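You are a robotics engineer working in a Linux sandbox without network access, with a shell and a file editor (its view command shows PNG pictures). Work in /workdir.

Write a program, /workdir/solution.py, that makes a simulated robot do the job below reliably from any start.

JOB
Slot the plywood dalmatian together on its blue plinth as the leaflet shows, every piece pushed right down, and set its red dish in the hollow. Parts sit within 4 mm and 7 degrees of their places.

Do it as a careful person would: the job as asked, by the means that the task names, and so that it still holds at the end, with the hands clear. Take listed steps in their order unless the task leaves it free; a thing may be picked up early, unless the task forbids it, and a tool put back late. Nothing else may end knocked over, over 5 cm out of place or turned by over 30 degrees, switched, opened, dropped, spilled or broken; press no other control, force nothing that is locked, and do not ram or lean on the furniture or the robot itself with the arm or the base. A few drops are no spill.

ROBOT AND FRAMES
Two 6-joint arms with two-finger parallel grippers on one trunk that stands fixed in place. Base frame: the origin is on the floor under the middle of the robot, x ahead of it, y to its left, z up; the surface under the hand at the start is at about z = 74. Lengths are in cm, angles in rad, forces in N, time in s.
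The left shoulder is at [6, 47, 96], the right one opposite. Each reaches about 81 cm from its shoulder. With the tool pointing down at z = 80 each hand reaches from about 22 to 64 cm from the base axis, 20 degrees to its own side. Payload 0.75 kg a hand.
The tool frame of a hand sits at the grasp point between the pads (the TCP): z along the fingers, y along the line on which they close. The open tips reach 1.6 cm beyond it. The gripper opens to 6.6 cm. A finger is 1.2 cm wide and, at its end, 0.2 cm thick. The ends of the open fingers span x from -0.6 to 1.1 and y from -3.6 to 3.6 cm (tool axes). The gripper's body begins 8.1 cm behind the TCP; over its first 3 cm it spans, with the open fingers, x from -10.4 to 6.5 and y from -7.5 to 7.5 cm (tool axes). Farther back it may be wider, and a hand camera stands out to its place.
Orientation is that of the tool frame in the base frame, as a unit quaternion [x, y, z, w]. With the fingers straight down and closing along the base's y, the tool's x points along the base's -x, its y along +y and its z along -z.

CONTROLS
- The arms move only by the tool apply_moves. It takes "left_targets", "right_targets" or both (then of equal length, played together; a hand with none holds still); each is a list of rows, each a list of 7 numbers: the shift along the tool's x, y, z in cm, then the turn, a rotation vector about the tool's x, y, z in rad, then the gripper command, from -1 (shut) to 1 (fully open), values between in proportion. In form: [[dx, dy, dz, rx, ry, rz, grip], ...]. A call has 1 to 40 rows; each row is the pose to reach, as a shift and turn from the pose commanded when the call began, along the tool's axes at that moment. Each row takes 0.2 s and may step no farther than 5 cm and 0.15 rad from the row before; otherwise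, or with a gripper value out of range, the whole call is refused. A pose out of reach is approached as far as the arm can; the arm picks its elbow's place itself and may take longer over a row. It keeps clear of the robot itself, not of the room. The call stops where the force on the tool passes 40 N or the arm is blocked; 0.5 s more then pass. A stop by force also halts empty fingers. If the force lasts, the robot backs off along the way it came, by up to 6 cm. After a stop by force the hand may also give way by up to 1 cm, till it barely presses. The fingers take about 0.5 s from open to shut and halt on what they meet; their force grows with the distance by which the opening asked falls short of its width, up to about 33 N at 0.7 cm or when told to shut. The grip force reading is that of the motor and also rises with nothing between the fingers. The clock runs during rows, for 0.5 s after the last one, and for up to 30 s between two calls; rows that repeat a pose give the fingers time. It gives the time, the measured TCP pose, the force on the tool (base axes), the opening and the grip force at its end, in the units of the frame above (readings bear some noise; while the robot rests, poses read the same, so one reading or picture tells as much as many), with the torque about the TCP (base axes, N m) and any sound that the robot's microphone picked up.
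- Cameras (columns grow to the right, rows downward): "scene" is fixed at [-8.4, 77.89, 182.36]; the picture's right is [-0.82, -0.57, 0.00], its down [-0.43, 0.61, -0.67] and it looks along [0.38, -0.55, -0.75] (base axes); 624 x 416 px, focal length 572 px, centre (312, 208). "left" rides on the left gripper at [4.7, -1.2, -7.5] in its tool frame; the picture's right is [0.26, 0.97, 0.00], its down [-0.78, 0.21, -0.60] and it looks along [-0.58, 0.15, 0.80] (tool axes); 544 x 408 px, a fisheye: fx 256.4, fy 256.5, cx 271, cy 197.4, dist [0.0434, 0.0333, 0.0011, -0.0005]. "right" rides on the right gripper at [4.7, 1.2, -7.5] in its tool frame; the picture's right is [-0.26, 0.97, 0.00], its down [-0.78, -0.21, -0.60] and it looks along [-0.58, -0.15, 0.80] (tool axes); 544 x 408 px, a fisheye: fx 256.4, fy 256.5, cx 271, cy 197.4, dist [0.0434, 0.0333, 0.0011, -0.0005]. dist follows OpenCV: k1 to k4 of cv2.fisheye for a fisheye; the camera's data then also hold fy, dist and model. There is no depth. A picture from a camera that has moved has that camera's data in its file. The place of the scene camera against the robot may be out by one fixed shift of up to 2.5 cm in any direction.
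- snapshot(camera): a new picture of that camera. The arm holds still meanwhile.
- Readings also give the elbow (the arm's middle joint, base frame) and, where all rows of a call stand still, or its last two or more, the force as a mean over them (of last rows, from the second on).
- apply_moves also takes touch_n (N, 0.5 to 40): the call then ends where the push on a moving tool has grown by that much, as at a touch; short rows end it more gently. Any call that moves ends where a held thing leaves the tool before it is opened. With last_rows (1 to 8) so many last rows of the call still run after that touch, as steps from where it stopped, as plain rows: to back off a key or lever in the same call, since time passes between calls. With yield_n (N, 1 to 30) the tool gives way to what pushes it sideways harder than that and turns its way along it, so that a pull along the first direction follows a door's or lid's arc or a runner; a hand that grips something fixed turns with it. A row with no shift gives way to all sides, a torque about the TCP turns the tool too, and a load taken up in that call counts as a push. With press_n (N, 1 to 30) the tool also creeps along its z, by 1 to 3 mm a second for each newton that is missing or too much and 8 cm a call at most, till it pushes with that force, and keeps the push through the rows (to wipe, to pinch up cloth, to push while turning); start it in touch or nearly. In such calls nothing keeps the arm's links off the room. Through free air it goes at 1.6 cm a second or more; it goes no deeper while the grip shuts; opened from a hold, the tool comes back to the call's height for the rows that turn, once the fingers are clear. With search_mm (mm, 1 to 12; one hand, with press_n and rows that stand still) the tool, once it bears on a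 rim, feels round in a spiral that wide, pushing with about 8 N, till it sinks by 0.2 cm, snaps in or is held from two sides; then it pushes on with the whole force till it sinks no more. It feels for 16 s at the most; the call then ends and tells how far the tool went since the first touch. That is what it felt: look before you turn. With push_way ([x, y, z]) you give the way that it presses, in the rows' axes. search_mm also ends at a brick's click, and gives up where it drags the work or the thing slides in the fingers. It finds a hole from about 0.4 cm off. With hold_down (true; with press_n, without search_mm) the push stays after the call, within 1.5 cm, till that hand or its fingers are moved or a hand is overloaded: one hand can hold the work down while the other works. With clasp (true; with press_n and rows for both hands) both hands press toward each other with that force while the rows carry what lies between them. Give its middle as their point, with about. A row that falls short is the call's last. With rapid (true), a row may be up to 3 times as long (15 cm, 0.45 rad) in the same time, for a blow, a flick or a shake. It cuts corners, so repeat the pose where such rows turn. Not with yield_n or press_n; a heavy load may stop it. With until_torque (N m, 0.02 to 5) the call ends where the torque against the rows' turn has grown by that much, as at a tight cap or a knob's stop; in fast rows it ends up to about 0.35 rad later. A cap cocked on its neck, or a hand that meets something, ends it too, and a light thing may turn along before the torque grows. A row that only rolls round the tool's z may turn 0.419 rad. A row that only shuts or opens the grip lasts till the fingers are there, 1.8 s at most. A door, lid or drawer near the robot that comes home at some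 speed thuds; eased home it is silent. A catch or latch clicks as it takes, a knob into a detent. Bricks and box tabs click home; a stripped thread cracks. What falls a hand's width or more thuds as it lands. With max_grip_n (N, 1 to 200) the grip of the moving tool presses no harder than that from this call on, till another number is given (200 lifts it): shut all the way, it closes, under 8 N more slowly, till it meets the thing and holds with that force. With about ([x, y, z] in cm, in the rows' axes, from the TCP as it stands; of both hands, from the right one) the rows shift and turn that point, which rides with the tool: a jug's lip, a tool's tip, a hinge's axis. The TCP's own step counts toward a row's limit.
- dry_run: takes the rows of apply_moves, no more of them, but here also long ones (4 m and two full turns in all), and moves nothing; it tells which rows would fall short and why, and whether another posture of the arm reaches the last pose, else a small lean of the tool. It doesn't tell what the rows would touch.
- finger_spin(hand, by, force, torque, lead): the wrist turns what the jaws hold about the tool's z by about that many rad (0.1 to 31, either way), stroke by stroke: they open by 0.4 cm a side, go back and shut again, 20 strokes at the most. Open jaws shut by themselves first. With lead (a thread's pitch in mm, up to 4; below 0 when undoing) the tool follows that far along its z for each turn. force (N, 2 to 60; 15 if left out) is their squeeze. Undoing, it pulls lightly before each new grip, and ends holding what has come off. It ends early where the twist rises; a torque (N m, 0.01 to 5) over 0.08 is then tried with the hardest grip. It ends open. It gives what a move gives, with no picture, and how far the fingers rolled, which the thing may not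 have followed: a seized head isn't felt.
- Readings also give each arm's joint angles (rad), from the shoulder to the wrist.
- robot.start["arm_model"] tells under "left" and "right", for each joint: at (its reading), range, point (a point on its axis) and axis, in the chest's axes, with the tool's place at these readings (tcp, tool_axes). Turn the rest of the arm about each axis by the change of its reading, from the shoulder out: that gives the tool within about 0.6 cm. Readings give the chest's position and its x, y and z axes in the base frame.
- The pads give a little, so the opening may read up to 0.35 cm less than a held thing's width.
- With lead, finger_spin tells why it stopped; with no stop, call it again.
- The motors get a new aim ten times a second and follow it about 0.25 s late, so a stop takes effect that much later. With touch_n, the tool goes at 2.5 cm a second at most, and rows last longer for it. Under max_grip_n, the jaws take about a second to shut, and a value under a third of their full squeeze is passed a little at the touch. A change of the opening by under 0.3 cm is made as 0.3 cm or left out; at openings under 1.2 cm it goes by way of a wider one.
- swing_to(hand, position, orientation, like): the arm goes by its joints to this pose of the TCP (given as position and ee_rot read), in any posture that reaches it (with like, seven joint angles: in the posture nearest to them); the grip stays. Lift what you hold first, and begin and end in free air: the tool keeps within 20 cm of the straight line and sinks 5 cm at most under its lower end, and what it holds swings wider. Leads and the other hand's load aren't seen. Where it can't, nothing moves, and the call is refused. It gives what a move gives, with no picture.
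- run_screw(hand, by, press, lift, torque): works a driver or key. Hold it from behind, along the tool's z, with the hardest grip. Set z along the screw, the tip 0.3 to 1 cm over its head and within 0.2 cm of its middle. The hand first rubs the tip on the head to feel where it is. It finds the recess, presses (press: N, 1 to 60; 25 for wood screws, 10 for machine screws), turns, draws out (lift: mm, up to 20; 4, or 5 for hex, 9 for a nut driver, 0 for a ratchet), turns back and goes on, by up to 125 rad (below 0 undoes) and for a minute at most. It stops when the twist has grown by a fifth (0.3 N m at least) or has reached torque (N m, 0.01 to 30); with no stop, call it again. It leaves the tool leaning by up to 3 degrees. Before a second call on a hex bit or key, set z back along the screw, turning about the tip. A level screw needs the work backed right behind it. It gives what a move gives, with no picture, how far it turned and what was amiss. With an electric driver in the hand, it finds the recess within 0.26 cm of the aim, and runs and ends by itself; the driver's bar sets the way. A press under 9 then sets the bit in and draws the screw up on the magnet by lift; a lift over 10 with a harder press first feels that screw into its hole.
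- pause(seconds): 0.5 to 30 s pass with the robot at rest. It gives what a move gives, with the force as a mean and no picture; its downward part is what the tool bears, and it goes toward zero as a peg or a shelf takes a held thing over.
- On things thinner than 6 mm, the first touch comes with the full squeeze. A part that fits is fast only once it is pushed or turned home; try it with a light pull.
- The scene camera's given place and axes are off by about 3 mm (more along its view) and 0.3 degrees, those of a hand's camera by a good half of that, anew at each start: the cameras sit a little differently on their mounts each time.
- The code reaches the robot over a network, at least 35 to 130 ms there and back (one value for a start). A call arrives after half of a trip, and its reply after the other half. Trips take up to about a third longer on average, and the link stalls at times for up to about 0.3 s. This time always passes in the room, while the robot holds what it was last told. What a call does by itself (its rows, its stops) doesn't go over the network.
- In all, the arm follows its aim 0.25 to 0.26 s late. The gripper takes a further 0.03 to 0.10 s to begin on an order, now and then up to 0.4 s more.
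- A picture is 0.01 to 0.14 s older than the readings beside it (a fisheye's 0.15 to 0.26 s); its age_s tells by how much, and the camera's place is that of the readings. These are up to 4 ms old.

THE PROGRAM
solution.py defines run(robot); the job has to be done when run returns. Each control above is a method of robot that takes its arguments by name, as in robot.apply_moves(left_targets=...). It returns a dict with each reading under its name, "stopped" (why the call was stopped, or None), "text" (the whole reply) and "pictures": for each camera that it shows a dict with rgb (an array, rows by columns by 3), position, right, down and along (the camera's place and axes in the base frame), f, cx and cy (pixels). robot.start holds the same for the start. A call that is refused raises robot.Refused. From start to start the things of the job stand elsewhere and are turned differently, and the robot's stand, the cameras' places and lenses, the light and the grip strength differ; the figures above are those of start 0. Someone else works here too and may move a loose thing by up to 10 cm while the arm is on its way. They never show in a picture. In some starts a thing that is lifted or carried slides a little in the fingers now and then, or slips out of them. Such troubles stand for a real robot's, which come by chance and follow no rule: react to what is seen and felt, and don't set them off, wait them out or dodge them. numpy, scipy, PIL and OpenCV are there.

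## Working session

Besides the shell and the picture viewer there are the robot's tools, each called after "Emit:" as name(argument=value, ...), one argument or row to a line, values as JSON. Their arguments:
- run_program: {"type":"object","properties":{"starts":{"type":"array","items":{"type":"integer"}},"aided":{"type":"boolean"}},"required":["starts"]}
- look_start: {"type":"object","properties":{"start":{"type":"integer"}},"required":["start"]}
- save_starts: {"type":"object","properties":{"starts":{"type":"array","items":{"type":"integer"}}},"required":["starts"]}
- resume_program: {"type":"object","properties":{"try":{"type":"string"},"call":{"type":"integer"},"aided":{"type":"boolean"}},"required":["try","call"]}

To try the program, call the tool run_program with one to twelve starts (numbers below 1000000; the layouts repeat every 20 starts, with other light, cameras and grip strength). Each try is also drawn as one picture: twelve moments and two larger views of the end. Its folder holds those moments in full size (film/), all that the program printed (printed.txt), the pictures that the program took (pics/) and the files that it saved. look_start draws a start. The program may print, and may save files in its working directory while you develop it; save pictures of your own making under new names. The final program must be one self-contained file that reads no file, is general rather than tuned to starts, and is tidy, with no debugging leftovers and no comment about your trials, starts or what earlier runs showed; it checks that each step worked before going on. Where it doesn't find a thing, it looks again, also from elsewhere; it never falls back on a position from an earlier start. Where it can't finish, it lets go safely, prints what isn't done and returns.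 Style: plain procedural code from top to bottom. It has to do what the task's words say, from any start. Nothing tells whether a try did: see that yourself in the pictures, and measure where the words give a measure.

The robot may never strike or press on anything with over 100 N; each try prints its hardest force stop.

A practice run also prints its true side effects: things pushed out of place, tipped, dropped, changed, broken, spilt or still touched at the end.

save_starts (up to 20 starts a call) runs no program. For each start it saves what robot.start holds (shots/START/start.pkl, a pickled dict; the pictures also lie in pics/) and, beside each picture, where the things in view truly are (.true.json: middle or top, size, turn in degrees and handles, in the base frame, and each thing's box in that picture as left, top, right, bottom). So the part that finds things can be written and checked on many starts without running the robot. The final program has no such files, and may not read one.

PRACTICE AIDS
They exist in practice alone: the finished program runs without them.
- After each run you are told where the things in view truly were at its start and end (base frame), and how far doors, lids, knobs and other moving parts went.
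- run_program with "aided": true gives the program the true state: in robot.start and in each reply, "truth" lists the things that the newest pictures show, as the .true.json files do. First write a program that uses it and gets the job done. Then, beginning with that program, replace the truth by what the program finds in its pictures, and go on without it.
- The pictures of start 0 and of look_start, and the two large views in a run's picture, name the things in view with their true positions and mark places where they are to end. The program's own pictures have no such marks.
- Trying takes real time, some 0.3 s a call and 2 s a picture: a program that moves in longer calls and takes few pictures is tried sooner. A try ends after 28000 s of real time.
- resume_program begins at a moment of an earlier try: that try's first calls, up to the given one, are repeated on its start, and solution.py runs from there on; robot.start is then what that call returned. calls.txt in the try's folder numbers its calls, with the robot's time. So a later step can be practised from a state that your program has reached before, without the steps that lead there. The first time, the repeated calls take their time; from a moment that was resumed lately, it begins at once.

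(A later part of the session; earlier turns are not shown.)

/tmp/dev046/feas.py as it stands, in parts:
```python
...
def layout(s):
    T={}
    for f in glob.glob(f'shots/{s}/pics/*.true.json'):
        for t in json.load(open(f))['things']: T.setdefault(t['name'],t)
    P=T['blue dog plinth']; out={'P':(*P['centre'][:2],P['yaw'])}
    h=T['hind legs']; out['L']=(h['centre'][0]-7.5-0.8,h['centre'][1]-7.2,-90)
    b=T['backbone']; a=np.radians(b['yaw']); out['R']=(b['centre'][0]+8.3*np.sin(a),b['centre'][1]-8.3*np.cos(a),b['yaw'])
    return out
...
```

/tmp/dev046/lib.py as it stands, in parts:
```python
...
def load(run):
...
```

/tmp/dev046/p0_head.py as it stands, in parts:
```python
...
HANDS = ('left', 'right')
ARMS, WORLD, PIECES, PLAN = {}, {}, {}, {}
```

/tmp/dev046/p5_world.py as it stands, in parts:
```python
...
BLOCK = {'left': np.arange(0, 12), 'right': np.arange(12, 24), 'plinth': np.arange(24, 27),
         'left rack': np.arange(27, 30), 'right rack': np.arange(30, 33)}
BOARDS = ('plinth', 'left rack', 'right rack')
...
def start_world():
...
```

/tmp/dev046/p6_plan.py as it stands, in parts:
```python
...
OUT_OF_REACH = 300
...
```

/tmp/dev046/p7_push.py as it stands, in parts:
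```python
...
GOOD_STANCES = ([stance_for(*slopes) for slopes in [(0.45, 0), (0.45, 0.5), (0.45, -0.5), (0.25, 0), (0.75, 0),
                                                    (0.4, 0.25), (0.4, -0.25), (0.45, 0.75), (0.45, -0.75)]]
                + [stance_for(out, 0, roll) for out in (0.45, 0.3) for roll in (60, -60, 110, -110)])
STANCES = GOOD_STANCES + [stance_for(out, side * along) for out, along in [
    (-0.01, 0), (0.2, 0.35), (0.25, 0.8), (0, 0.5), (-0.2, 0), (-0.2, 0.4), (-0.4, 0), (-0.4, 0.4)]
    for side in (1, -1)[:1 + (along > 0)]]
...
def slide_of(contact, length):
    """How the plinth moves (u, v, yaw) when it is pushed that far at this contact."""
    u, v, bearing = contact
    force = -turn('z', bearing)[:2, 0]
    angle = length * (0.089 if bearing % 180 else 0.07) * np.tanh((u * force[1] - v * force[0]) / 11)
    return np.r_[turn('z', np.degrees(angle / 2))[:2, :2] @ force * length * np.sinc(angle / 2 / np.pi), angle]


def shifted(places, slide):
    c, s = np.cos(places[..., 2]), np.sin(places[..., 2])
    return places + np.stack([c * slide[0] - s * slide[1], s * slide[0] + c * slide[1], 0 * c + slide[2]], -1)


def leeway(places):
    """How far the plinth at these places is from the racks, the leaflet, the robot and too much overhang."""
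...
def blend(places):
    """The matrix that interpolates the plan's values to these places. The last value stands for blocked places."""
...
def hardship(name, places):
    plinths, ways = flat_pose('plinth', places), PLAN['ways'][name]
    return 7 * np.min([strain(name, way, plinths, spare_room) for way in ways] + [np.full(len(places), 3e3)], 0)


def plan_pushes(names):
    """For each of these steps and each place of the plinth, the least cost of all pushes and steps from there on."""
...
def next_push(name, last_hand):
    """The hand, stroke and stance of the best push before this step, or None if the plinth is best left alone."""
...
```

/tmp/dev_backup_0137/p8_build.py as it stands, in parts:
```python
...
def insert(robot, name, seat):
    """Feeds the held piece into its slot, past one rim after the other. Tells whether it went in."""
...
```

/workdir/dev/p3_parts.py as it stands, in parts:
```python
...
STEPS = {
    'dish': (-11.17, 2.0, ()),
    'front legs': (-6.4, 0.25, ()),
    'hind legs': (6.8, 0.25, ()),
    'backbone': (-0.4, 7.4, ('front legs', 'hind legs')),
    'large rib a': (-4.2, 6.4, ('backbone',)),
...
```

View /workdir/runs/046_start175/film.png

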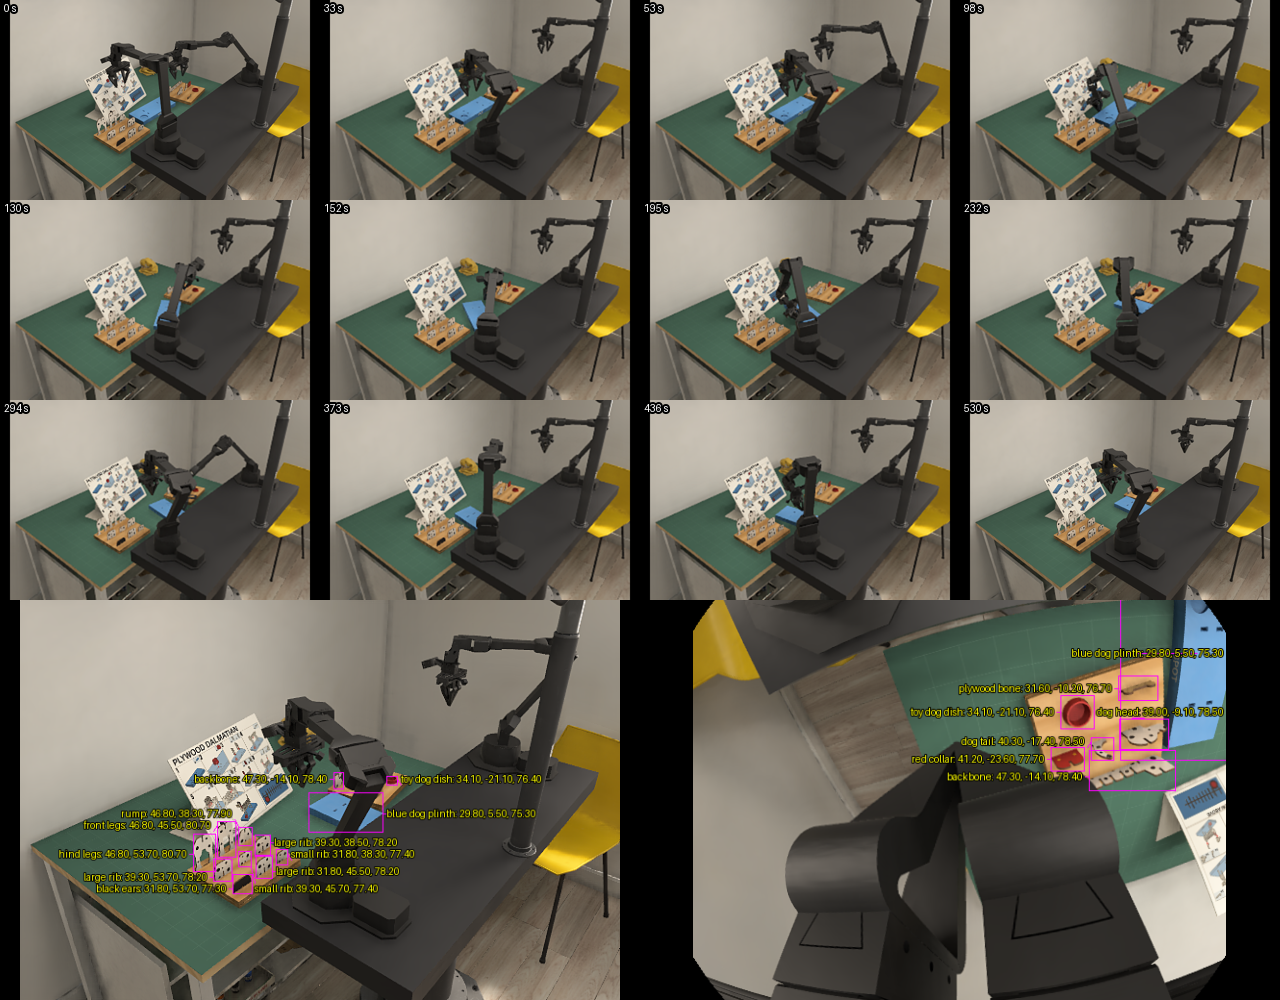

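```bash
cd /workdir; cat dev/p2_arm.py | sed -n 1,80p; cat dev/off.py; grep -h "PUSH" runs/04[23]_start1[35]5/debug.txt runs/03[78]_start1[135]5/debug.txt 2>/dev/null | cut -c1-150
```

```text
# ---------------------------------------------------------------- arm kinematics

SHOULDER = {'left': np.array([6.0, 47.0, 96.0]), 'right': np.array([6.0, -47.0, 96.0])}
SENSE = {'left': -1.0, 'right': 1.0}
UPPER_ARM = np.array([5.95, 0.0, 30.0])
UPPER_LENGTH = np.linalg.norm(UPPER_ARM)
FOREARM = 30.0
HAND = 19.98
GREATEST_LEAN = 1.37
DOWN = np.diag([-1.0, 1.0, -1.0])
HAND_BALLS = np.array([(4.8, 0, -8, 1.2)] + [(x, side * y, z, radius) for side in (1, -1) for x, y, z, radius in [
    (0, 3.9, -1.7, 1.3), (0, 3.4, -4.7, 2.7), (0, 4.2, -8.5, 3.3), (-7.9, 2.6, -10.2, 2.2)]])


def chain(hand, q):
    """The tool's pose at these six joint angles, with each joint's point and axis."""
    R, p = np.eye(3), SHOULDER[hand]
    points, axes = [], []
    for angle, axis, link in zip(q, 'zyyzyz', [0, UPPER_ARM, (0, 0, FOREARM), 0, 0, (0, 0, HAND)]):
        way = np.array([0.0, 1.0, 0.0]) if axis == 'y' else np.array([0.0, 0.0, SENSE[hand]])
        points.append(p)
        axes.append(R @ way)
        R = R @ Rot.from_rotvec(way * angle).as_matrix()
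        p = p + R @ (np.zeros(3) + link)
    return pose(p, R), np.array(points), np.array(axes)


def wrist_of(hand, T):
    """The wrist's place from the shoulder, for one pose of the tool or many."""
    return T[..., :3, 3] - HAND * T[..., :3, 2] - SHOULDER[hand]


def spare_stretch(hand, T):
    """How much farther the wrist could go, with the upper arm leaning no more than it may."""
    x, y, z = np.moveaxis(wrist_of(hand, T), -1, 0)
    out = np.hypot(x, y)
    lean = np.minimum(np.arctan2(out, z), GREATEST_LEAN)
    return FOREARM - np.hypot(out - UPPER_LENGTH * np.sin(lean), z - UPPER_LENGTH * np.cos(lean))


def off_body(T):
    """The hand's distance from the robot's platform and from the feet of its arms."""
    x, y, z = np.moveaxis(T[..., :3, :] @ np.c_[HAND_BALLS[:, :3], np.ones(len(HAND_BALLS))].T, -2, 0)
    platform = np.maximum(x - 17.8, 0) ** 2 + np.maximum(z - 82.6, 0) ** 2
    feet = np.maximum(np.hypot(x - 6, np.abs(y) - 47) - 9.5, 0) ** 2 + np.maximum(z - 104, 0) ** 2
    return (np.sqrt(np.minimum(platform, feet)) - HAND_BALLS[:, 3]).min(-1)


def spare_room(hand, T):
    return np.minimum(spare_stretch(hand, T), 4 * (off_body(T) - 1.2))


def joints_for(hand, T):
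    """Joint angles with the elbow up; a pose too far off gives those of the straight arm."""
    x, y, z = np.moveaxis(wrist_of(hand, T), -1, 0)
    offset = np.arctan2(UPPER_ARM[0], UPPER_ARM[2])
    cosine = (x * x + y * y + z * z - UPPER_LENGTH ** 2 - FOREARM ** 2) / (2 * UPPER_LENGTH * FOREARM)
    bend, swing = np.arccos(np.clip(cosine, -1, 1)), np.arctan2(y, x)
    lift = np.arctan2(np.hypot(x, y), z) - np.arctan2(FOREARM * np.sin(bend), UPPER_LENGTH + FOREARM * np.cos(bend))
    a, b, c = np.moveaxis(T[..., :3, :3], (-2, -1), (0, 1))
    a, b = np.cos(swing) * a + np.sin(swing) * b, np.cos(swing) * b - np.sin(swing) * a
    a, c = np.cos(lift + bend) * a - np.sin(lift + bend) * c, np.cos(lift + bend) * c + np.sin(lift + bend) * a
    s = SENSE[hand]
    return np.stack([s * swing, lift - offset, bend + offset, s * np.arctan2(b[2], a[2]),
                     np.arccos(np.clip(c[2], -1, 1)), s * np.arctan2(c[1], -c[0])], -1)


def leaning(position, bearing, tilt):
    """A tool pose that points down, with the camera toward the bearing and the wrist tilted that way (degrees)."""
    return pose(position, turn('z', bearing - 180) @ turn('y', -tilt) @ DOWN)


def bearing_of(way):
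    return np.degrees(np.arctan2(way[1], way[0]))
import pickle,time,json,glob,sys
from PIL import Image
for f in ('p0_head','p1_vision','p2_arm','p3_parts','p4_motion','p5_world','p6_plan','p7_push'):
    try: exec(open(f'/workdir/dev/{f}.py').read())
    except FileNotFoundError: pass
_s=open('/workdir/dev/lib.py').read(); exec(_s[_s.index('np.set_print'):_s.index("exec(open('/workdir/dev/p2")])
class Replay:
    def __init__(s,run):
        s.L=pickle.load(open(f'/workdir/runs/{run}/log.pkl','rb')); s.start=s.L[0][1]; s.i=0
    def next(s):
        while s.i+1<len(s.L):
            s.i+=1; t,r,c=s.L[s.i]
            if 'left_position' in r: note_readings(r)
            if t.startswith('snap'): return take_view(s,list(r['pictures'])[0])
    def snapshot(s,camera): return s.L[s.i][1]
PUSH 44 left ((-7, 6.5, 90), np.float64(11.25)) [3] [ 41.63  16.57 267.9 ] [  3.08 -10.66  32.27] [  2.27 -11.37  32.94] [1.42]
PUSH 64 left ((13.3, -6.5, -90), np.float64(6.75)) [0] [ 30.27  14.89 300.99] [-1.66  6.47 28.79] [-1.94  6.84 28.97] [2.43]
PUSH 82 left ((-7, 6.5, 90), np.float64(5.25)) [3] [ 35.1   20.06 329.96] [ 0.69 -5.19 15.06] [ 0.75 -5.55 15.81] [1.33]
PUSH 101 left ((-4.5, 6.5, 90), np.float64(9.0)) [0] [ 33.02  14.86 345.82] [ 1.39 -8.86 17.79] [ 1.34 -9.42 18.96] [1.02]
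PUSH 113 left ((-7, 6.5, 90), np.float64(2.25)) [2] [ 31.98   5.16 364.69] [ 0.13 -2.25  6.45] [ 0.18 -2.62  6.01] [0.04]
PUSH 45 left ((-7, 6.5, 90), np.float64(12.0)) [3] [ 41.58  16.61 268.07] [  3.5  -11.29  34.42] [  2.48 -11.79  36.01] [0.43]
PUSH 67 left ((10, -6.5, -90), np.float64(8.25)) [0] [ 29.86  14.65 304.3 ] [-2.13  7.87 30.32] [-2.5   7.79 31.86] [3.04]
PUSH 88 left ((-4.5, 6.5, 90), np.float64(9.75)) [3] [ 34.85  21.12 336.12] [ 1.62 -9.57 19.28] [ 1.42 -9.67 18.94] [1.22]
PUSH 106 left ((-4.5, 6.5, 90), np.float64(8.25)) [2] [ 32.17  11.43 354.92] [ 1.17 -8.14 16.31] [ 1.05 -8.59 14.86] [0.33]
```

```bash
cd /workdir; cat dev/show.py | head -30; grep -n "shove" runs/046_start175/debug.txt | sed -n 1,200p | cut -c1-110 | awk 'NR>=36 && NR<=85'; grep -n "PUSH" runs/046_start175/debug.txt | cut -c1-30; H=408 python3 dev/show.py 046_start175 1 110 123 142 148 169 242
```

```text
# usage: show.py RUN ZOOM idx...
import sys,os
if os.path.exists('/tmp/x.png'): os.remove('/tmp/x.png')
exec(open('/workdir/dev/off.py').read())
run=sys.argv[1]; L=pickle.load(open(f'/workdir/runs/{run}/log.pkl','rb')); F=pickle.load(open(f'/workdir/runs/{run}/fits.pkl','rb'))
ims=[]; z=float(sys.argv[2])
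for a in sys.argv[3:]:
    i=int(a); g={}
    for f in F:
        if f['i']==i and f['pixel'] is not None:
            g[tuple(f['wanted'])]=f; print(i,f['search'],' '.join(f"{f['bodies'][k][0][:7]} {int(f['hits'][k])}/{int(f['count'][k])}" for k in f['wanted']))
    res={k:np.concatenate([f[k] for f in g.values()]) for k in ('pixel','hit')} if g else {}
    im=overlay({'picture':list(L[i][1]['pictures'].values())[0]},res,z,rot=False,crop=(0,0,544,int(os.environ.get('H',300)))); cv2.putText(im,a,(5,20),0,.7,(255,255,0),2); ims.append(im)
montage(ims,min(len(ims),2 if len(ims)<=4 else 3))
42:   shove [-0.53 -0.44 -0.04] [-3.34 -3.92] [4.8, 8.5, 13.9]
45:   shove [-0.03 -0.28  0.02] [ 0.   -0.88] [0.8, 3.7, 5.1]
46:   shove [-0.37 -0.32 -0.17] [-0.93 -1.81] [4.3, 2.3, -2.8]
47:   shove [-0.23 -0.19 -0.23] [-1.51 -2.37] [3.3, 2.0, -2.5]
48:   shove [-0.1   0.13 -0.2 ] [-1.84 -1.91] [4.5, 1.4, -1.9]
49:   shove [ 0.02 -0.13 -0.18] [-1.73 -2.36] [5.7, 1.2, -2.2]
50:   shove [ 0.01 -0.23 -0.14] [-1.64 -3.16] [3.3, 6.1, 8.4]
51:   shove [ 0.19  0.26 -0.18] [-1.23 -2.32] [4.1, 1.3, -2.0]
52:   shove [-0.06 -0.21 -0.14] [-1.31 -3.06] [2.7, 6.5, 8.9]
53:   shove [-0.18 -0.12 -0.1 ] [-1.73 -3.44] [2.7, 5.3, 6.6]
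54:   shove [-0.13 -0.2  -0.08] [-1.97 -4.14] [6.2, 8.0, 9.0]
55:   shove [ 0.44  0.36 -0.02] [-1.04 -2.95] [3.6, 2.1, 3.4]
56:   shove [ 0.41  0.16 -0.05] [-0.15 -2.51] [1.7, 1.4, 2.9]
57:   shove [ 0.39  0.21 -0.05] [ 0.68 -1.87] [-6.1, 7.1, 5.6]
58:   shove [ 0.19  0.17 -0.03] [ 1.07 -1.33] [-3.7, 4.5, 4.1]
60:   shove [-0.16 -0.24 -0.1 ] [-0.28 -0.79] [-2.9, 8.1, 7.9]
61:   shove [-0.2  -0.26  0.05] [-0.63 -1.63] [-2.4, 6.0, 2.8]
62:   shove [-0.09  0.03 -0.03] [-0.84 -1.49] [-1.8, 5.9, 3.0]
63:   shove [-0.04 -0.03 -0.01] [-0.92 -1.57] [-1.9, 6.3, 3.2]
64:   shove [0.13 0.03 0.02] [-0.66 -1.5 ] [-2.3, 5.5, 3.4]
65:   shove [ 0.14 -0.15  0.03] [-0.29 -2.14] [-3.0, 6.4, 2.8]
66:   shove [ 0.15 -0.08  0.06] [ 0.05 -2.53] [-3.5, 7.1, 1.8]
68:   shove [-0.08  0.1   0.04] [-0.11  0.34] [-2.0, -3.8, 2.2]
69:   shove [-0.15  0.28  0.08] [-0.25  1.32] [-1.6, -6.3, 3.0]
70:   shove [ 0.1   0.2  -0.11] [0.03 2.1 ] [-1.1, -6.0, 2.4]
71:   shove [ 0.09  0.11 -0.09] [0.24 2.56] [-1.8, -6.4, 2.1]
72:   shove [-0.09 -0.01 -0.14] [0.08 2.48] [-1.8, -7.3, 2.1]
73:   shove [-0.06 -0.01 -0.23] [-0.04  2.41] [-0.5, -6.0, 2.1]
75:   shove [-0.21  0.45  0.14] [-0.09  1.47] [-3.1, -7.4, 3.4]
76:   shove [-0.26  0.23  0.09] [-0.39  2.15] [-3.1, -6.9, 3.1]
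77:   shove [-0.07  0.14  0.03] [-0.41  2.62] [-2.3, -9.1, 3.1]
78:   shove [ 0.18 -0.06 -0.01] [-0.14  2.54] [-2.7, -7.0, 3.2]
79:   shove [ 0.29  0.04 -0.02] [0.35 2.87] [-3.6, -7.4, 2.7]
80:   shove [ 0.34  0.09 -0.  ] [0.94 3.42] [-4.0, -8.1, 2.1]
81:   shove [ 0.26  0.02 -0.01] [1.35 3.67] [-5.1, -9.7, 4.6]
82:   shove [-0.12  0.11  0.04] [1.24 4.  ] [-4.9, -9.0, 2.1]
83:   shove [-0.17  0.21 -0.09] [1.15 4.7 ] [-4.3, -9.0, 2.1]
84:   shove [-0.11  0.01 -0.13] [0.99 4.66] [-3.6, -8.9, 1.8]
85:   shove [-0.07 -0.09 -0.15] [0.82 4.25] [-3.8, -9.7, 2.2]
86:   shove [ 0.02 -0.13 -0.06] [0.75 3.75] [-4.2, -9.3, 2.7]
87:   shove [ 0.07 -0.04  0.06] [0.81 3.64] [-4.6, -10.1, 2.8]
91:   shove [0.45 0.31 0.17] [0.89 0.88] [1.1, -6.6, -3.1]
92:   shove [0.5  0.63 0.03] [1.81 2.82] [0.1, -8.8, -1.8]
93:   shove [ 0.44  0.38 -0.07] [2.7  3.96] [-2.2, -10.1, 1.3]
94:   shove [ 0.29  0.27 -0.14] [3.31 4.79] [-2.1, -9.7, 2.1]
95:   shove [ 0.12  0.35 -0.2 ] [3.5  5.93] [-3.0, -9.1, 4.7]
96:   shove [-0.    0.09 -0.25] [3.48 6.25] [-3.3, -9.5, 4.9]
97:   shove [-0.13 -0.08 -0.29] [3.17 6.  ] [-3.7, -7.8, 2.0]
98:   shove [-0.07  0.19 -0.31] [2.94 6.64] [-2.7, -9.7, 3.6]
99:   shove [ 0.04  0.34 -0.34] [2.96 7.77] [-2.4, -10.1, 6.4]
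23:PUSH 44 left ((-7, 6.5, 90)
35:PUSH 62 left ((13.3, -6.5, 
44:PUSH 77 left ((-10, 6.5, 90
59:PUSH 97 left ((-7, 6.5, 90)
67:PUSH 110 left ((-4.5, 6.5, 
74:PUSH 123 right ((-7, -6.5, 
88:PUSH 142 right ((-4.5, -6.5
103:PUSH 169 left ((-7, -6.5, 
109:PUSH 180 left ((10, -6.5, 
118:PUSH 195 left ((-7, 6.5, 9
132:PUSH 214 left ((0, 6.5, 90
140:PUSH 227 left ((-2, 6.5, 9
149:PUSH 242 left ((-10, -6.5,
110 True plinth 208/234
123 True plinth 146/160
142 True plinth 229/260
148 True plinth 174/180
169 True plinth 34/240
169 True plinth 219/236
242 True plinth 149/168
```

View /tmp/x.png

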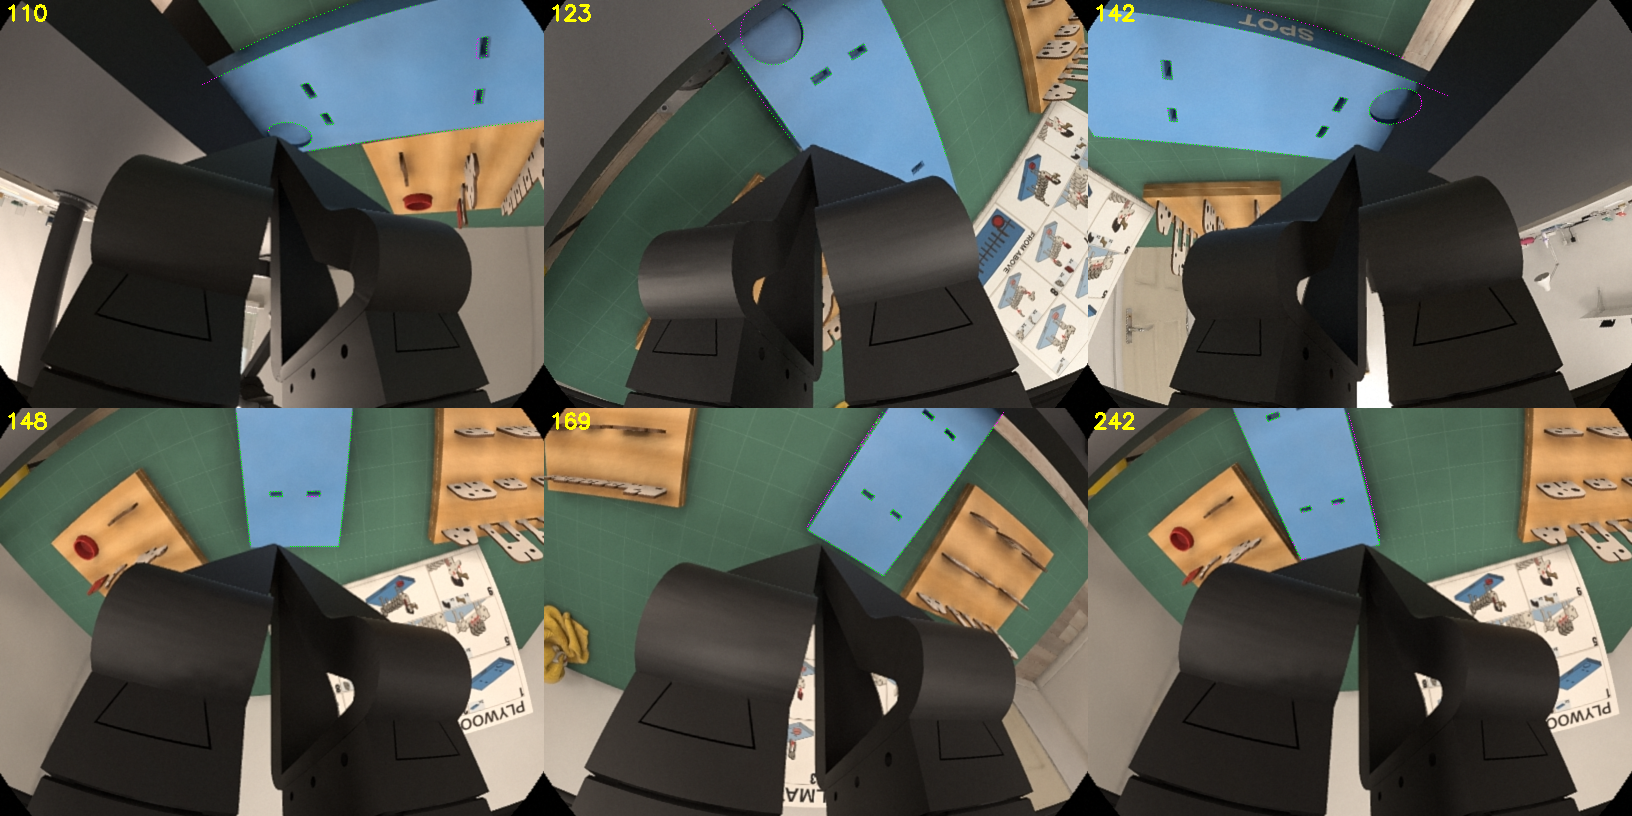

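```bash
cd /workdir; cat > /tmp/ph.py <<'EOF'
import glob,re,numpy as np
np.set_printoptions(precision=2,suppress=True,linewidth=200)
rows=[]
for f in sorted(glob.glob('runs/0[2-9]*/debug.txt')):
    t=open(f).read()
    m=re.search(r'survey .*?\]\] (\S+) (\S+)',t,re.S)
    if not m: continue
    front=float(m.group(1))
    for l in t.split('\n'):
        if not l.startswith('PUSH'): continue
        a=re.findall(r'\[([^\]]*)\]',l)
        if len(a)<5: continue
        try:
            st=int(a[0]); b,mo,ac=[np.array(x.split(),float) for x in a[1:4]]
        except: continue
        c=re.search(r'\(\((\S+), (\S+), (\S+)\), np.float64\((\S+)\)',l)
        y=np.radians(b[2]); R=np.array([[np.cos(y),-np.sin(y)],[np.sin(y),np.cos(y)]])
        def corner(s):
            p=b[:2]+R@s[:2]; w=y+np.radians(s[2]); return p[0]-15*abs(np.cos(w))-6.5*abs(np.sin(w))
        cx=min(corner(np.zeros(3)),corner(ac),corner(ac/2))
        e=R@(ac-mo)[:2]
        rows.append((f[5:-10],l.split()[1],st,front,cx,front-cx,e[0],e[1],ac[2]-mo[2],float(c.group(4)),b[2]%360))
print(len(rows))
A=np.array([r[2:] for r in rows])
for lo,hi in [(-30,-3),(-3,0),(0,1),(1,2),(2,2.5),(2.5,3),(3,3.5),(3.5,4),(4,9)]:
    k=(A[:,3]>=lo)&(A[:,3]<hi)&(A[:,0]<17)
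    if k.any(): print(lo,hi,k.sum(),'ex',A[k,4].mean().round(2),A[k,4].std().round(2),'ey',A[k,5].std().round(2),'eyaw',A[k,6].std().round(1))
for r in sorted(rows,key=lambda r:-r[5])[:45]: print(r[0],r[1],np.array(r[2:]))
EOF
python3 /tmp/ph.py
```

```text
Traceback (most recent call last):
  File "/tmp/ph.py", line 22, in <module>
    rows.append((f[5:-10],l.split()[1],st,front,cx,front-cx,e[0],e[1],ac[2]-mo[2],float(c.group(4)),b[2]%360))
                                                                                        ^^^^^^^
AttributeError: 'NoneType' object has no attribute 'group'
```

```bash
cd /workdir; sed -i 's/        y=np.radians/        if not c: continue\n        y=np.radians/' /tmp/ph.py; python3 /tmp/ph.py
```

```text
Traceback (most recent call last):
  File "/tmp/ph.py", line 23, in <module>
    rows.append((f[5:-10],l.split()[1],st,front,cx,front-cx,e[0],e[1],ac[2]-mo[2],float(c.group(4)),b[2]%360))
                                                                                  ~~~~~^^^^^^^^^^^^
ValueError: could not convert string to float: '10.5)'
```

```bash
cd /workdir; sed -i 's/float(c.group(4))/float(c.group(4).strip(")"))/' /tmp/ph.py; python3 /tmp/ph.py
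```

```text
623
-30 -3 81 ex 0.22 0.2 ey 0.32 eyaw 0.9
-3 0 77 ex 0.22 0.52 ey 0.36 eyaw 1.1
0 1 50 ex 0.13 0.35 ey 0.6 eyaw 2.3
1 2 59 ex -0.04 0.29 ey 0.4 eyaw 1.0
2 2.5 45 ex 0.04 0.84 ey 1.66 eyaw 2.1
2.5 3 19 ex -0.11 0.44 ey 0.42 eyaw 1.7
3 3.5 37 ex 0.12 0.24 ey 0.38 eyaw 1.2
3.5 4 40 ex -0.1 0.43 ey 0.33 eyaw 2.3
4 9 59 ex -0.24 0.7 ey 1.36 eyaw 4.0
046_start175 142 [  1.    19.    13.42   5.58  -2.27   1.51   8.2    9.   357.23]
046_start175 169 [ 25.    19.    13.46   5.54  -1.44   2.58  22.15   6.   347.37]
038_start139 87 [ 24.    28.5   23.14   5.36   0.22   0.07   0.27   1.5  358.69]
024_start4 123 [ 7.   24.   18.66  5.34 -0.26 -0.12 -0.12  3.   12.09]
026_start19 210 [17.   28.5  23.39  5.11  0.31  0.04  0.23  0.75  3.28]
038_start139 70 [  0.    28.5   23.44   5.06  -1.46   0.26   0.82   3.75 341.72]
024_start4 108 [ 21.    24.    18.95   5.05  -1.03  -0.76  -4.58   6.   350.93]
042_start159 69 [  6.    28.5   23.45   5.05   0.85   0.09   0.2    3.   341.67]
042_start159 55 [  2.    28.5   23.47   5.03  -1.04  -0.31   0.85   8.25 310.39]
043_start164 113 [ 7.   24.   18.98  5.02 -0.41 -0.26 -0.31  2.25  9.58]
037_start131 98 [  0.    23.5   18.5    5.     0.05   0.02   2.73   4.5  180.01]
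026_start17 172 [17.   29.   24.05  4.95 -0.15 -0.07  1.22  2.25 80.34]
037_start131 111 [  0.    23.5   18.56   4.94   0.35  -0.41   1.36   4.5  191.49]
024_start4 132 [  0.    24.    19.13   4.87   0.15   0.31  -2.18   0.75 358.98]
026_start17 155 [ 0.   29.   24.13  4.87 -0.49 -0.19 -1.87  5.25 91.71]
023_start5 76 [22.   24.   19.13  4.87 -0.38 -0.24 -0.98  0.75 26.39]
023_start5 56 [ 1.   24.   19.19  4.81 -0.59 -0.41 -0.08  2.25 22.55]
026_start19 164 [ 0.   28.5  23.7   4.8  -0.52 -0.83  1.26  0.75  8.57]
026_start19 184 [24.   28.5  23.72  4.78 -0.71 -0.14  0.64  0.75 10.13]
024_start4 142 [  3.    24.    19.23   4.77   0.06   0.19   0.93   0.75 357.78]
046_start175 242 [22.   19.   14.27  4.73 -0.55 -0.34 -0.14  3.   10.25]
026_start19 195 [ 0.   28.5  23.78  4.72 -0.66 -0.11 -2.07  1.5  10.43]
046_start171 81 [  1.    23.5   18.8    4.7   -1.77  -0.06   0.11   6.75 210.59]
026_start11 76 [  0.    23.5   18.85   4.65   0.37   0.08   4.79   5.25 181.2 ]
043_start160 58 [  0.    24.    19.35   4.65   0.17  -0.28  -2.84   9.75 201.4 ]
037_start137 211 [ 0.   29.   24.35  4.65 -0.28 -0.37 -1.48  5.25 84.46]
037_start137 220 [ 3.   29.   24.35  4.65  0.3   0.1  -0.68  1.5  78.09]
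046_start171 96 [  0.    23.5   18.86   4.64   0.18  -0.39   4.39   6.   181.36]
043_start164 99 [  2.    24.    19.36   4.64  -0.87   0.35   1.56   8.25 337.65]
023_start5 95 [22.   24.   19.4   4.6  -0.33 -0.14 -1.28  1.5  26.72]
042_start156 559 [10.   29.   24.42  4.58  1.5   0.78  0.3  10.5  64.1 ]
046_start175 227 [ 2.   19.   14.42  4.58 -1.16 -0.46 -3.85  5.25  9.16]
046_start171 110 [  0.    23.5   18.94   4.56   0.2   -0.72  -0.28   5.25 191.18]
026_start19 155 [  2.    28.5   23.95   4.55   0.09   0.28   0.82   5.25 345.45]
026_start11 89 [  0.    23.5   18.95   4.55   0.38   0.03  -1.37   3.75 190.75]
037_start137 568 [ 4.   29.   24.46  4.54 -0.19 -0.22 -0.9   2.25 74.67]
026_start11 62 [  1.    23.5   18.96   4.54  -1.21   0.17   0.02   6.75 210.56]
024_start4 167 [ 7.   24.   19.46  4.54 -0.07 -0.    0.38  1.5   8.49]
037_start131 78 [  1.    23.5   18.97   4.53  -1.6   -0.    -0.74   6.75 210.13]
042_start151 77 [  0.    23.5   18.97   4.53   0.46  -0.33   6.96   5.25 184.9 ]
024_start4 155 [ 0.   24.   19.49  4.51  0.49 -0.31  7.57  3.75  0.71]
046_start175 214 [ 0.   19.   14.52  4.48 -1.7  -0.56  1.59 12.    7.71]
037_start131 85 [  0.    23.5   19.07   4.43  -0.52   8.43  -7.45   8.25 179.88]
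038_start144 110 [ 1.   24.   19.58  4.42 -0.11  0.09 -1.11  1.5   6.29]
043_start160 36 [  0.    24.    19.58   4.42  -0.75  -0.2   -1.6    3.75 218.9 ]
```

```bash
cd /workdir; cat dev/pushes.py; ls dev /tmp/*.py | tr '\n' ' '; grep -l "plan_pushes" dev/*.py /tmp/*.py
```

```text
exec(open('/workdir/dev/off.py').read())
import re
D=[]
for d in sorted(sum([glob.glob(f'/workdir/runs/{a}_*') for a in sys.argv[1:]],[])):
    for l in open(d+'/debug.txt'):
        if l.startswith('PUSH'):
            l=l.replace('np.float64','')
            m=re.match(r'PUSH (\d+) (\w+) (\(.*\)) \[(\d+)\] \[(.*?)\] \[(.*?)\] \[(.*?)\] \[(.*?)\]',l)
            st=eval(m.group(3)); A=lambda s:np.array(s.split(),float)
            D.append((st,int(m.group(4)),A(m.group(5)),A(m.group(6)),A(m.group(7)),A(m.group(8))[0],d[14:],m.group(1)))
rows=[]
for (c,sl,ln),stance,before,pred,got,lee,run,i in D:
    n=-turn('z',c[2])[:2,0]; t=np.array([-n[1],n[0]])
    arm=c[0]*n[1]-c[1]*n[0]; s=np.sign(arm) or np.sign(sl) or 1
    f=lambda x:np.array([(turn('z',-x[2]/2)[:2,:2]@x[:2])@n,s*(turn('z',-x[2]/2)[:2,:2]@x[:2])@t,s*x[2]])
    rows.append((c[2]%180,abs(arm),sl*s,ln,f(pred),f(got),stance,before[2]%180,round(lee,1),run,i))
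for r in sorted(rows,key=lambda r:r[:4]): print(r[0],r[1],r[2],r[3],r[4],r[5],'per cm',(r[5]/max(r[5][0],.1))[1:],'st',r[6],'yaw %.0f'%r[7],r[8])
/tmp/a.py /tmp/ad.py /tmp/am.py /tmp/b.py /tmp/bb.py /tmp/bone.py /tmp/cm.py /tmp/cm2.py /tmp/cmp.py /tmp/crop.py /tmp/cs.py /tmp/d.py /tmp/dg.py /tmp/dw.py /tmp/e.py /tmp/e1.py /tmp/e2.py /tmp/e3.py /tmp/e4.py /tmp/f.py /tmp/fb.py /tmp/fb2.py /tmp/fin.py /tmp/fs.py /tmp/g.py /tmp/gather.py /tmp/gf.py /tmp/hb.py /tmp/hf.py /tmp/hf2.py /tmp/hf3.py /tmp/hr.py /tmp/hv.py /tmp/hz.py /tmp/kick.py /tmp/lean.py /tmp/ln2.py /tmp/miss.py /tmp/ms.py /tmp/ms2.py /tmp/pa.py /tmp/pb.py /tmp/pb2.py /tmp/pb3.py /tmp/ph.py /tmp/prof.py /tmp/ps.py /tmp/rel.py /tmp/rg.py /tmp/rl.py /tmp/rot.py /tmp/rv.py /tmp/sh2.py /tmp/sl.py /tmp/sl2.py /tmp/sl3.py /tmp/slide.py /tmp/spot.py /tmp/sr.py /tmp/st.py /tmp/sv.py /tmp/t.py /tmp/tl.py /tmp/tr.py /tmp/v0.py /tmp/v1.py /tmp/yw.py /tmp/z.py /tmp/zz.py  dev: base0.py downs.py drift.py ed.py ev.py faces.py feas.py feas2.py held.py jl.py kin.py lib.py mk.sh names.py off.py p0_head.py p1_vision.py p2_arm.py p3_parts.py p4_motion.py p5_world.py p6_plan.py p7_push.py p8_build.py pushes.py refit.py refit2.py replay.py reshow.py rows.py show.py simpush.py slides.py sum.sh t1.py t10.py t11.py t2.py t3.py t4.py t5.py t6.py t7.py t8.py t9.py tbase.py tlog.py twist.py view.py dev/p7_push.py
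dev/p8_build.py
dev/simpush.py
/tmp/a.py
```

```bash
cd /workdir; cat dev/simpush.py
```

```text
exec(open('/workdir/dev/off.py').read())
import os; os.chdir('/workdir'); sys.path.insert(0,'/workdir/dev')
from feas import layout
def setup(s):
    for h in HANDS: ARMS[h]={'residue':np.eye(4),'opening':0}
    start_world(); lay=layout(s)
    for b,k in zip(BOARDS,'PLR'): WORLD['x'][BLOCK[b]]=np.array(lay[k])*(1,1,np.pi/180)
    WORLD['known']=set(BOARDS); WORLD['front']=lay['L'][0]-20; WORLD['back']=lay['L'][0]+19.5
if __name__=='__main__':
  rng=np.random.default_rng(0); ims=[]
  for s in map(int,sys.argv[1:]):
    setup(s); t=time.time()
    plan_pushes(list(STEPS)); t1=time.time(); v0=blend(WORLD['x'][None,24:27])@PLAN['before']['dish']
    hand=None; P=WORLD['x'][24:27].copy(); o=[]
    im=np.full((300,400,3),255,np.uint8); px=lambda p:np.round(np.c_[200-(p[:,1]-5)*4,300-(p[:,0]-10)*4]).astype(np.int32)
    def box(T,k,c,w=1): cv2.polylines(im,[px(apply(T,np.c_[SHAPES[k]['outline'],np.zeros(4)]))],True,c,w); cv2.circle(im,tuple(px(apply(T,[(-11,-3,0)]))[0]),2,c,-1)
    for r in RACKS: box(board_pose(r),'rack',(150,100,0),2)
    for x in (WORLD['front'],WORLD['back']): cv2.polylines(im,[px(np.array([(x,-50),(x,60)]))],False,(0,150,0))
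    box(board_pose('plinth'),'plinth',(255,0,0),2); l0=leeway(P[None])[0]; worst=9
    st={}
    for name in STEPS:
      for n in range(30):
        r=next_push(name,hand)
        if r is None: break
        hand,stroke,stance=r; P=WORLD['x'][24:27]; path=stroke_path(P,stroke,stance)
        sl=slide_of(stroke[0],stroke[1]+0.15+0.3*rng.normal())*(1+rng.normal(size=3)*[0,0,.1])+rng.normal(size=3)*[.04,.04,.003]*stroke[1]; WORLD['x'][24:27]=shifted(P,sl); worst=min(worst,leeway(WORLD['x'][None,24:27])[0])
        o.append((f'[{name}]' if n==0 and name!='dish' else '')+f'{hand[0]}{stroke[1]:g}'); box(board_pose('plinth'),'plinth',(180,180,180)); cv2.polylines(im,[px(np.array([apply(T,FINGERTIP) for T in path]))],False,(255,0,255) if hand=='left' else (0,0,0),2)
      B=board_pose('plinth'); w=best_way(name)
      st[name]=w and round(float(min(w['reach'],spare_reach(hand_for(name),B@raised(w['seat']@w['grip'],JOINTS[kind_of(name)][1][0]+1.2)))),1)
      if n: box(B,'plinth',(0,0,255),2)
    cv2.putText(im,str(s),(5,20),0,.7,(0,0,0),2); ims.append(im)
    print(s,f'{t1-t:.0f}+{time.time()-t1:.0f}s',v0.round(),'lee',round(l0,1),round(worst,1),len(o),' '.join(o),WORLD['x'][24:27]*[1,1,57.3],sorted(st.items(),key=lambda i:i[1] or -1)[:3],flush=True)
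  montage(ims,5)
```

```bash
cd /workdir; cat > /tmp/trap.py <<'EOF'
exec(open('/workdir/dev/off.py').read())
a,w,p=pickle.load(open('/workdir/runs/046_start175/state_18.pkl','rb'))
ARMS.update(a); WORLD.update(w); PIECES.update(p)
t=time.time(); plan_pushes(list(STEPS)); print('plan',time.time()-t, PLAN['numbers'].max())
for P in [(33.22,15.79,340.34),(31.19,7.86,2.2),(30.62,2.8,8),(29.92,5.46,357.2),(29.52,15.81,347.4),(30.81,26.42,1.06),(29.4,5.46,359),(32,3,10)]:
    WORLD['x'][24:27]=np.array(P)*(1,1,np.pi/180); pl=WORLD['x'][None,24:27]
    r=next_push('dish','left')
    print(P,leeway(pl),blend(pl)@PLAN['before']['dish'],blend(pl)@PLAN['after']['dish'],r and r[:2],{n[:5]:int(hardship(n,pl)[0]/7) for n in STEPS if hardship(n,pl)[0]>7*10})
EOF
python3 /tmp/trap.py
```

```text
plan 12.74940037727356 9659
(33.22, 15.79, 340.34) [1.41] [121.32] [159.05] ('left', ((-7, 6.5, 90), np.float64(6.75))) {'dish': 352, 'backb': 496, 'tail': 504, 'head': 521}
(31.19, 7.86, 2.2) [0.45] [144.25] [135.9] ('left', ((-4.5, 6.5, 90), np.float64(4.5))) {'tail': 349}
(30.62, 2.8, 8) [-0.64] [243804.76] [231762.54] ('right', ((-7, -6.5, -90), np.float64(3.0))) {}
(29.92, 5.46, 357.2) [-0.88] [243804.76] [231762.54] ('right', ((-4.5, -6.5, -90), np.float64(9.75))) {'dish': 408}
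(29.52, 15.81, 347.4) [-2.04] [243804.76] [231762.54] ('left', ((-7, -6.5, -90), np.float64(6.0))) {'dish': 464, 'backb': 456, 'tail': 478, 'head': 501}
(30.81, 26.42, 1.06) [0.19] [223.63] [13515.32] ('left', ((-7, 6.5, 90), np.float64(5.25))) {'dish': 511, 'backb': 614, 'tail': 683, 'head': 597}
(29.4, 5.46, 359) [-1.21] [243804.76] [231762.54] None {'dish': 430}
(32, 3, 10) [0.6] [83.27] [77.56] None {}
```

```bash
cd /workdir; cat > dev/simpush2.py <<'EOF'
exec(open('/workdir/dev/off.py').read())
import os,copy; os.chdir('/workdir'); sys.path.insert(0,'/workdir/dev')
from feas import layout
exec(os.environ.get('PATCH',''))
def setup(s,rng):
    for h in HANDS: ARMS[h]={'residue':np.eye(4),'opening':0}
    start_world(); lay=layout(s)
    for b,k in zip(BOARDS,'PLR'): WORLD['x'][BLOCK[b]]=np.array(lay[k])*(1,1,np.pi/180)
    WORLD['known']=set(BOARDS); WORLD['front']=lay['L'][0]-19.8; WORLD['back']=lay['L'][0]+18.5
def over(P): return WORLD['front']-P[0]+15*abs(np.cos(P[2]))+6.5*abs(np.sin(P[2]))
def real(P,stroke,stance,rng):
    awk=[k for k,s in enumerate(STANCES) if s is stance][0]>=len(GOOD_STANCES)
    L=stroke[1]+0.3+0.3*rng.normal(); n=12; Q=P.copy(); gain=1+rng.normal()*(0.25 if awk else .07); drift=rng.normal(size=3)*[.03,.03,.003]; hook=rng.uniform(3,4.5); hy=rng.normal()*0.012
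    for _ in range(n):
        N=shifted(Q,slide_of(stroke[0],L/n)*(1,1,gain)+drift*L/n)
        if over(Q)>hook:
            N[0]-=max(N[0]-Q[0],0)*0.6+0.08*L/n; N[2]+=hy*L/n
        Q=N
    return Q
N=int(os.environ.get('N',12)); tot=[0,0,0]
for s in map(int,sys.argv[1:]):
    rng=np.random.default_rng(s); setup(s,rng); t=time.time()
    plan_pushes(list(STEPS)); t1=time.time(); P0=WORLD['x'][24:27].copy(); before=copy.deepcopy(PLAN['before']); res=[]; fails=[]; overs=[]
    for trial in range(N):
        WORLD['x'][24:27]=P0; PLAN['before']=copy.deepcopy(before); hand=None; count=0; bad=None; worst=-9; late=0
        for name in STEPS:
            for n in range(30):
                r=next_push(name,hand)
                if r is None: break
                hand,stroke,stance=r; WORLD['x'][24:27]=real(WORLD['x'][24:27].copy(),stroke,stance,rng); count+=1; late+=name!='dish'; worst=max(worst,over(WORLD['x'][24:27]))
            if hardship(name,WORLD['x'][None,24:27])[0]>7*OUT_OF_REACH: bad=name; break
        res.append((count,late)); overs.append(worst)
        if bad: fails.append((bad,(WORLD['x'][24:27]*[1,1,57.3]).round(1).tolist()))
    res=np.array(res); tot=np.add(tot,[len(fails),res[:,0].mean(),res[:,1].mean()])
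    print(s,f'{t1-t:.0f}+{time.time()-t1:.0f}s front',WORLD['front'].round(1),'pushes',res[:,0].mean().round(1),res[:,0].max(),'late',res[:,1].mean().round(1),'over',np.mean(overs).round(1),np.max(overs).round(1),'FAILS',len(fails),fails[:3],flush=True)
print(tot)
EOF
(python3 dev/simpush2.py 15 4 5 11 19 > /tmp/o1.txt 2>&1 &); python3 dev/simpush2.py 17 12 0 16 13 > /tmp/o2.txt 2>&1; sleep 5; cat /tmp/o1.txt /tmp/o2.txt
```

```text
Traceback (most recent call last):
  File "/workdir/dev/simpush2.py", line 35, in <module>
    print(s,f'{t1-t:.0f}+{time.time()-t1:.0f}s front',WORLD['front'].round(1),'pushes',res[:,0].mean().round(1),res[:,0].max(),'late',res[:,1].mean().round(1),'over',np.mean(overs).round(1),np.max(overs).round(1),'FAILS',len(fails),fails[:3],flush=True)
                                                      ^^^^^^^^^^^^^^^^^^^^
AttributeError: 'float' object has no attribute 'round'
Traceback (most recent call last):
  File "/workdir/dev/simpush2.py", line 35, in <module>
    print(s,f'{t1-t:.0f}+{time.time()-t1:.0f}s front',WORLD['front'].round(1),'pushes',res[:,0].mean().round(1),res[:,0].max(),'late',res[:,1].mean().round(1),'over',np.mean(overs).round(1),np.max(overs).round(1),'FAILS',len(fails),fails[:3],flush=True)
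                                                      ^^^^^^^^^^^^^^^^^^^^
AttributeError: 'float' object has no attribute 'round'
```

```bash
cd /workdir; sed -i "s/WORLD\['front'\].round(1)/round(WORLD['front'],1)/" dev/simpush2.py; grep -h -A2 "^survey" runs/04[36]_*/debug.txt | tr -d '\n' | sed 's/survey/\n/g' | awk '{print $0}' | tr -d '[]' | awk '{print $4-$10, $11-$4}' | tr '\n' ';'; export OMP_NUM_THREADS=1; python3 dev/simpush2.py 15 4 5 11 19 1 2 3 6 7 > /tmp/o1.txt 2>&1 & python3 dev/simpush2.py 17 12 0 16 13 8 9 10 14 18 > /tmp/o2.txt 2>&1; wait; cat /tmp/o1.txt /tmp/o2.txt
```

```text
0 0;20.13 19.87;20.02 19.48;20.23 18.77;19.98 21.52;19.61 18.89;19.36 20.14;19.89 17.61;20.18 19.32;19.76 19.24;19.63 19.37;19.72 20.28;19.64 16.86;20.04 19.46;20.28 18.72;19.38 20.12;19.74 19.26;19.64 19.86;20.19 19.31;19.9 18.6;19.53 16.97;20.01 18.49;19.5 18;19.83 18.67;20.41 18.59;15 13+35s front 18.7 pushes 5.2 9 late 0.0 over 2.0 2.9 FAILS 0 []
4 18+35s front 23.7 pushes 4.2 6 late 0.0 over 3.7 4.6 FAILS 0 []
5 18+29s front 23.7 pushes 2.1 3 late 1.1 over 3.4 3.9 FAILS 0 []
11 16+32s front 23.7 pushes 5.5 9 late 0.0 over 4.2 6.1 FAILS 1 [('dish', [33.4, 7.9, -173.2])]
19 16+36s front 28.7 pushes 4.7 6 late 0.8 over 4.4 5.0 FAILS 0 []
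1 14+34s front 18.7 pushes 4.5 5 late 0.0 over 2.4 3.2 FAILS 0 []
2 18+41s front 28.7 pushes 6.1 11 late 1.0 over 4.1 4.9 FAILS 0 []
3 13+32s front 18.7 pushes 4.2 5 late 0.0 over 1.9 2.7 FAILS 0 []
6 15+32s front 23.7 pushes 3.3 6 late 0.0 over 4.0 4.3 FAILS 0 []
7 17+31s front 23.7 pushes 3.1 4 late 0.0 over 3.5 4.1 FAILS 0 []
[ 1.   42.92  2.83]
17 17+43s front 28.7 pushes 6.8 12 late 0.2 over 4.4 5.7 FAILS 0 []
12 17+53s front 33.7 pushes 11.8 18 late 5.6 over 5.2 10.6 FAILS 0 []
0 16+35s front 23.7 pushes 4.4 9 late 0.2 over 3.8 7.1 FAILS 0 []
16 18+44s front 28.7 pushes 7.3 9 late 0.2 over 3.6 4.6 FAILS 0 []
13 15+34s front 18.7 pushes 4.4 7 late 0.0 over 1.8 2.6 FAILS 0 []
8 15+31s front 18.7 pushes 3.0 3 late 0.0 over 2.3 2.9 FAILS 0 []
9 15+30s front 18.7 pushes 3.3 5 late 0.0 over 0.8 2.1 FAILS 0 []
10 15+33s front 23.7 pushes 5.2 7 late 0.0 over 4.0 4.6 FAILS 0 []
14 15+29s front 23.7 pushes 3.7 5 late 0.0 over 4.0 4.6 FAILS 0 []
18 14+37s front 19.2 pushes 4.2 12 late 0.0 over 1.8 4.5 FAILS 0 []
[ 0.   54.08  6.08]
```

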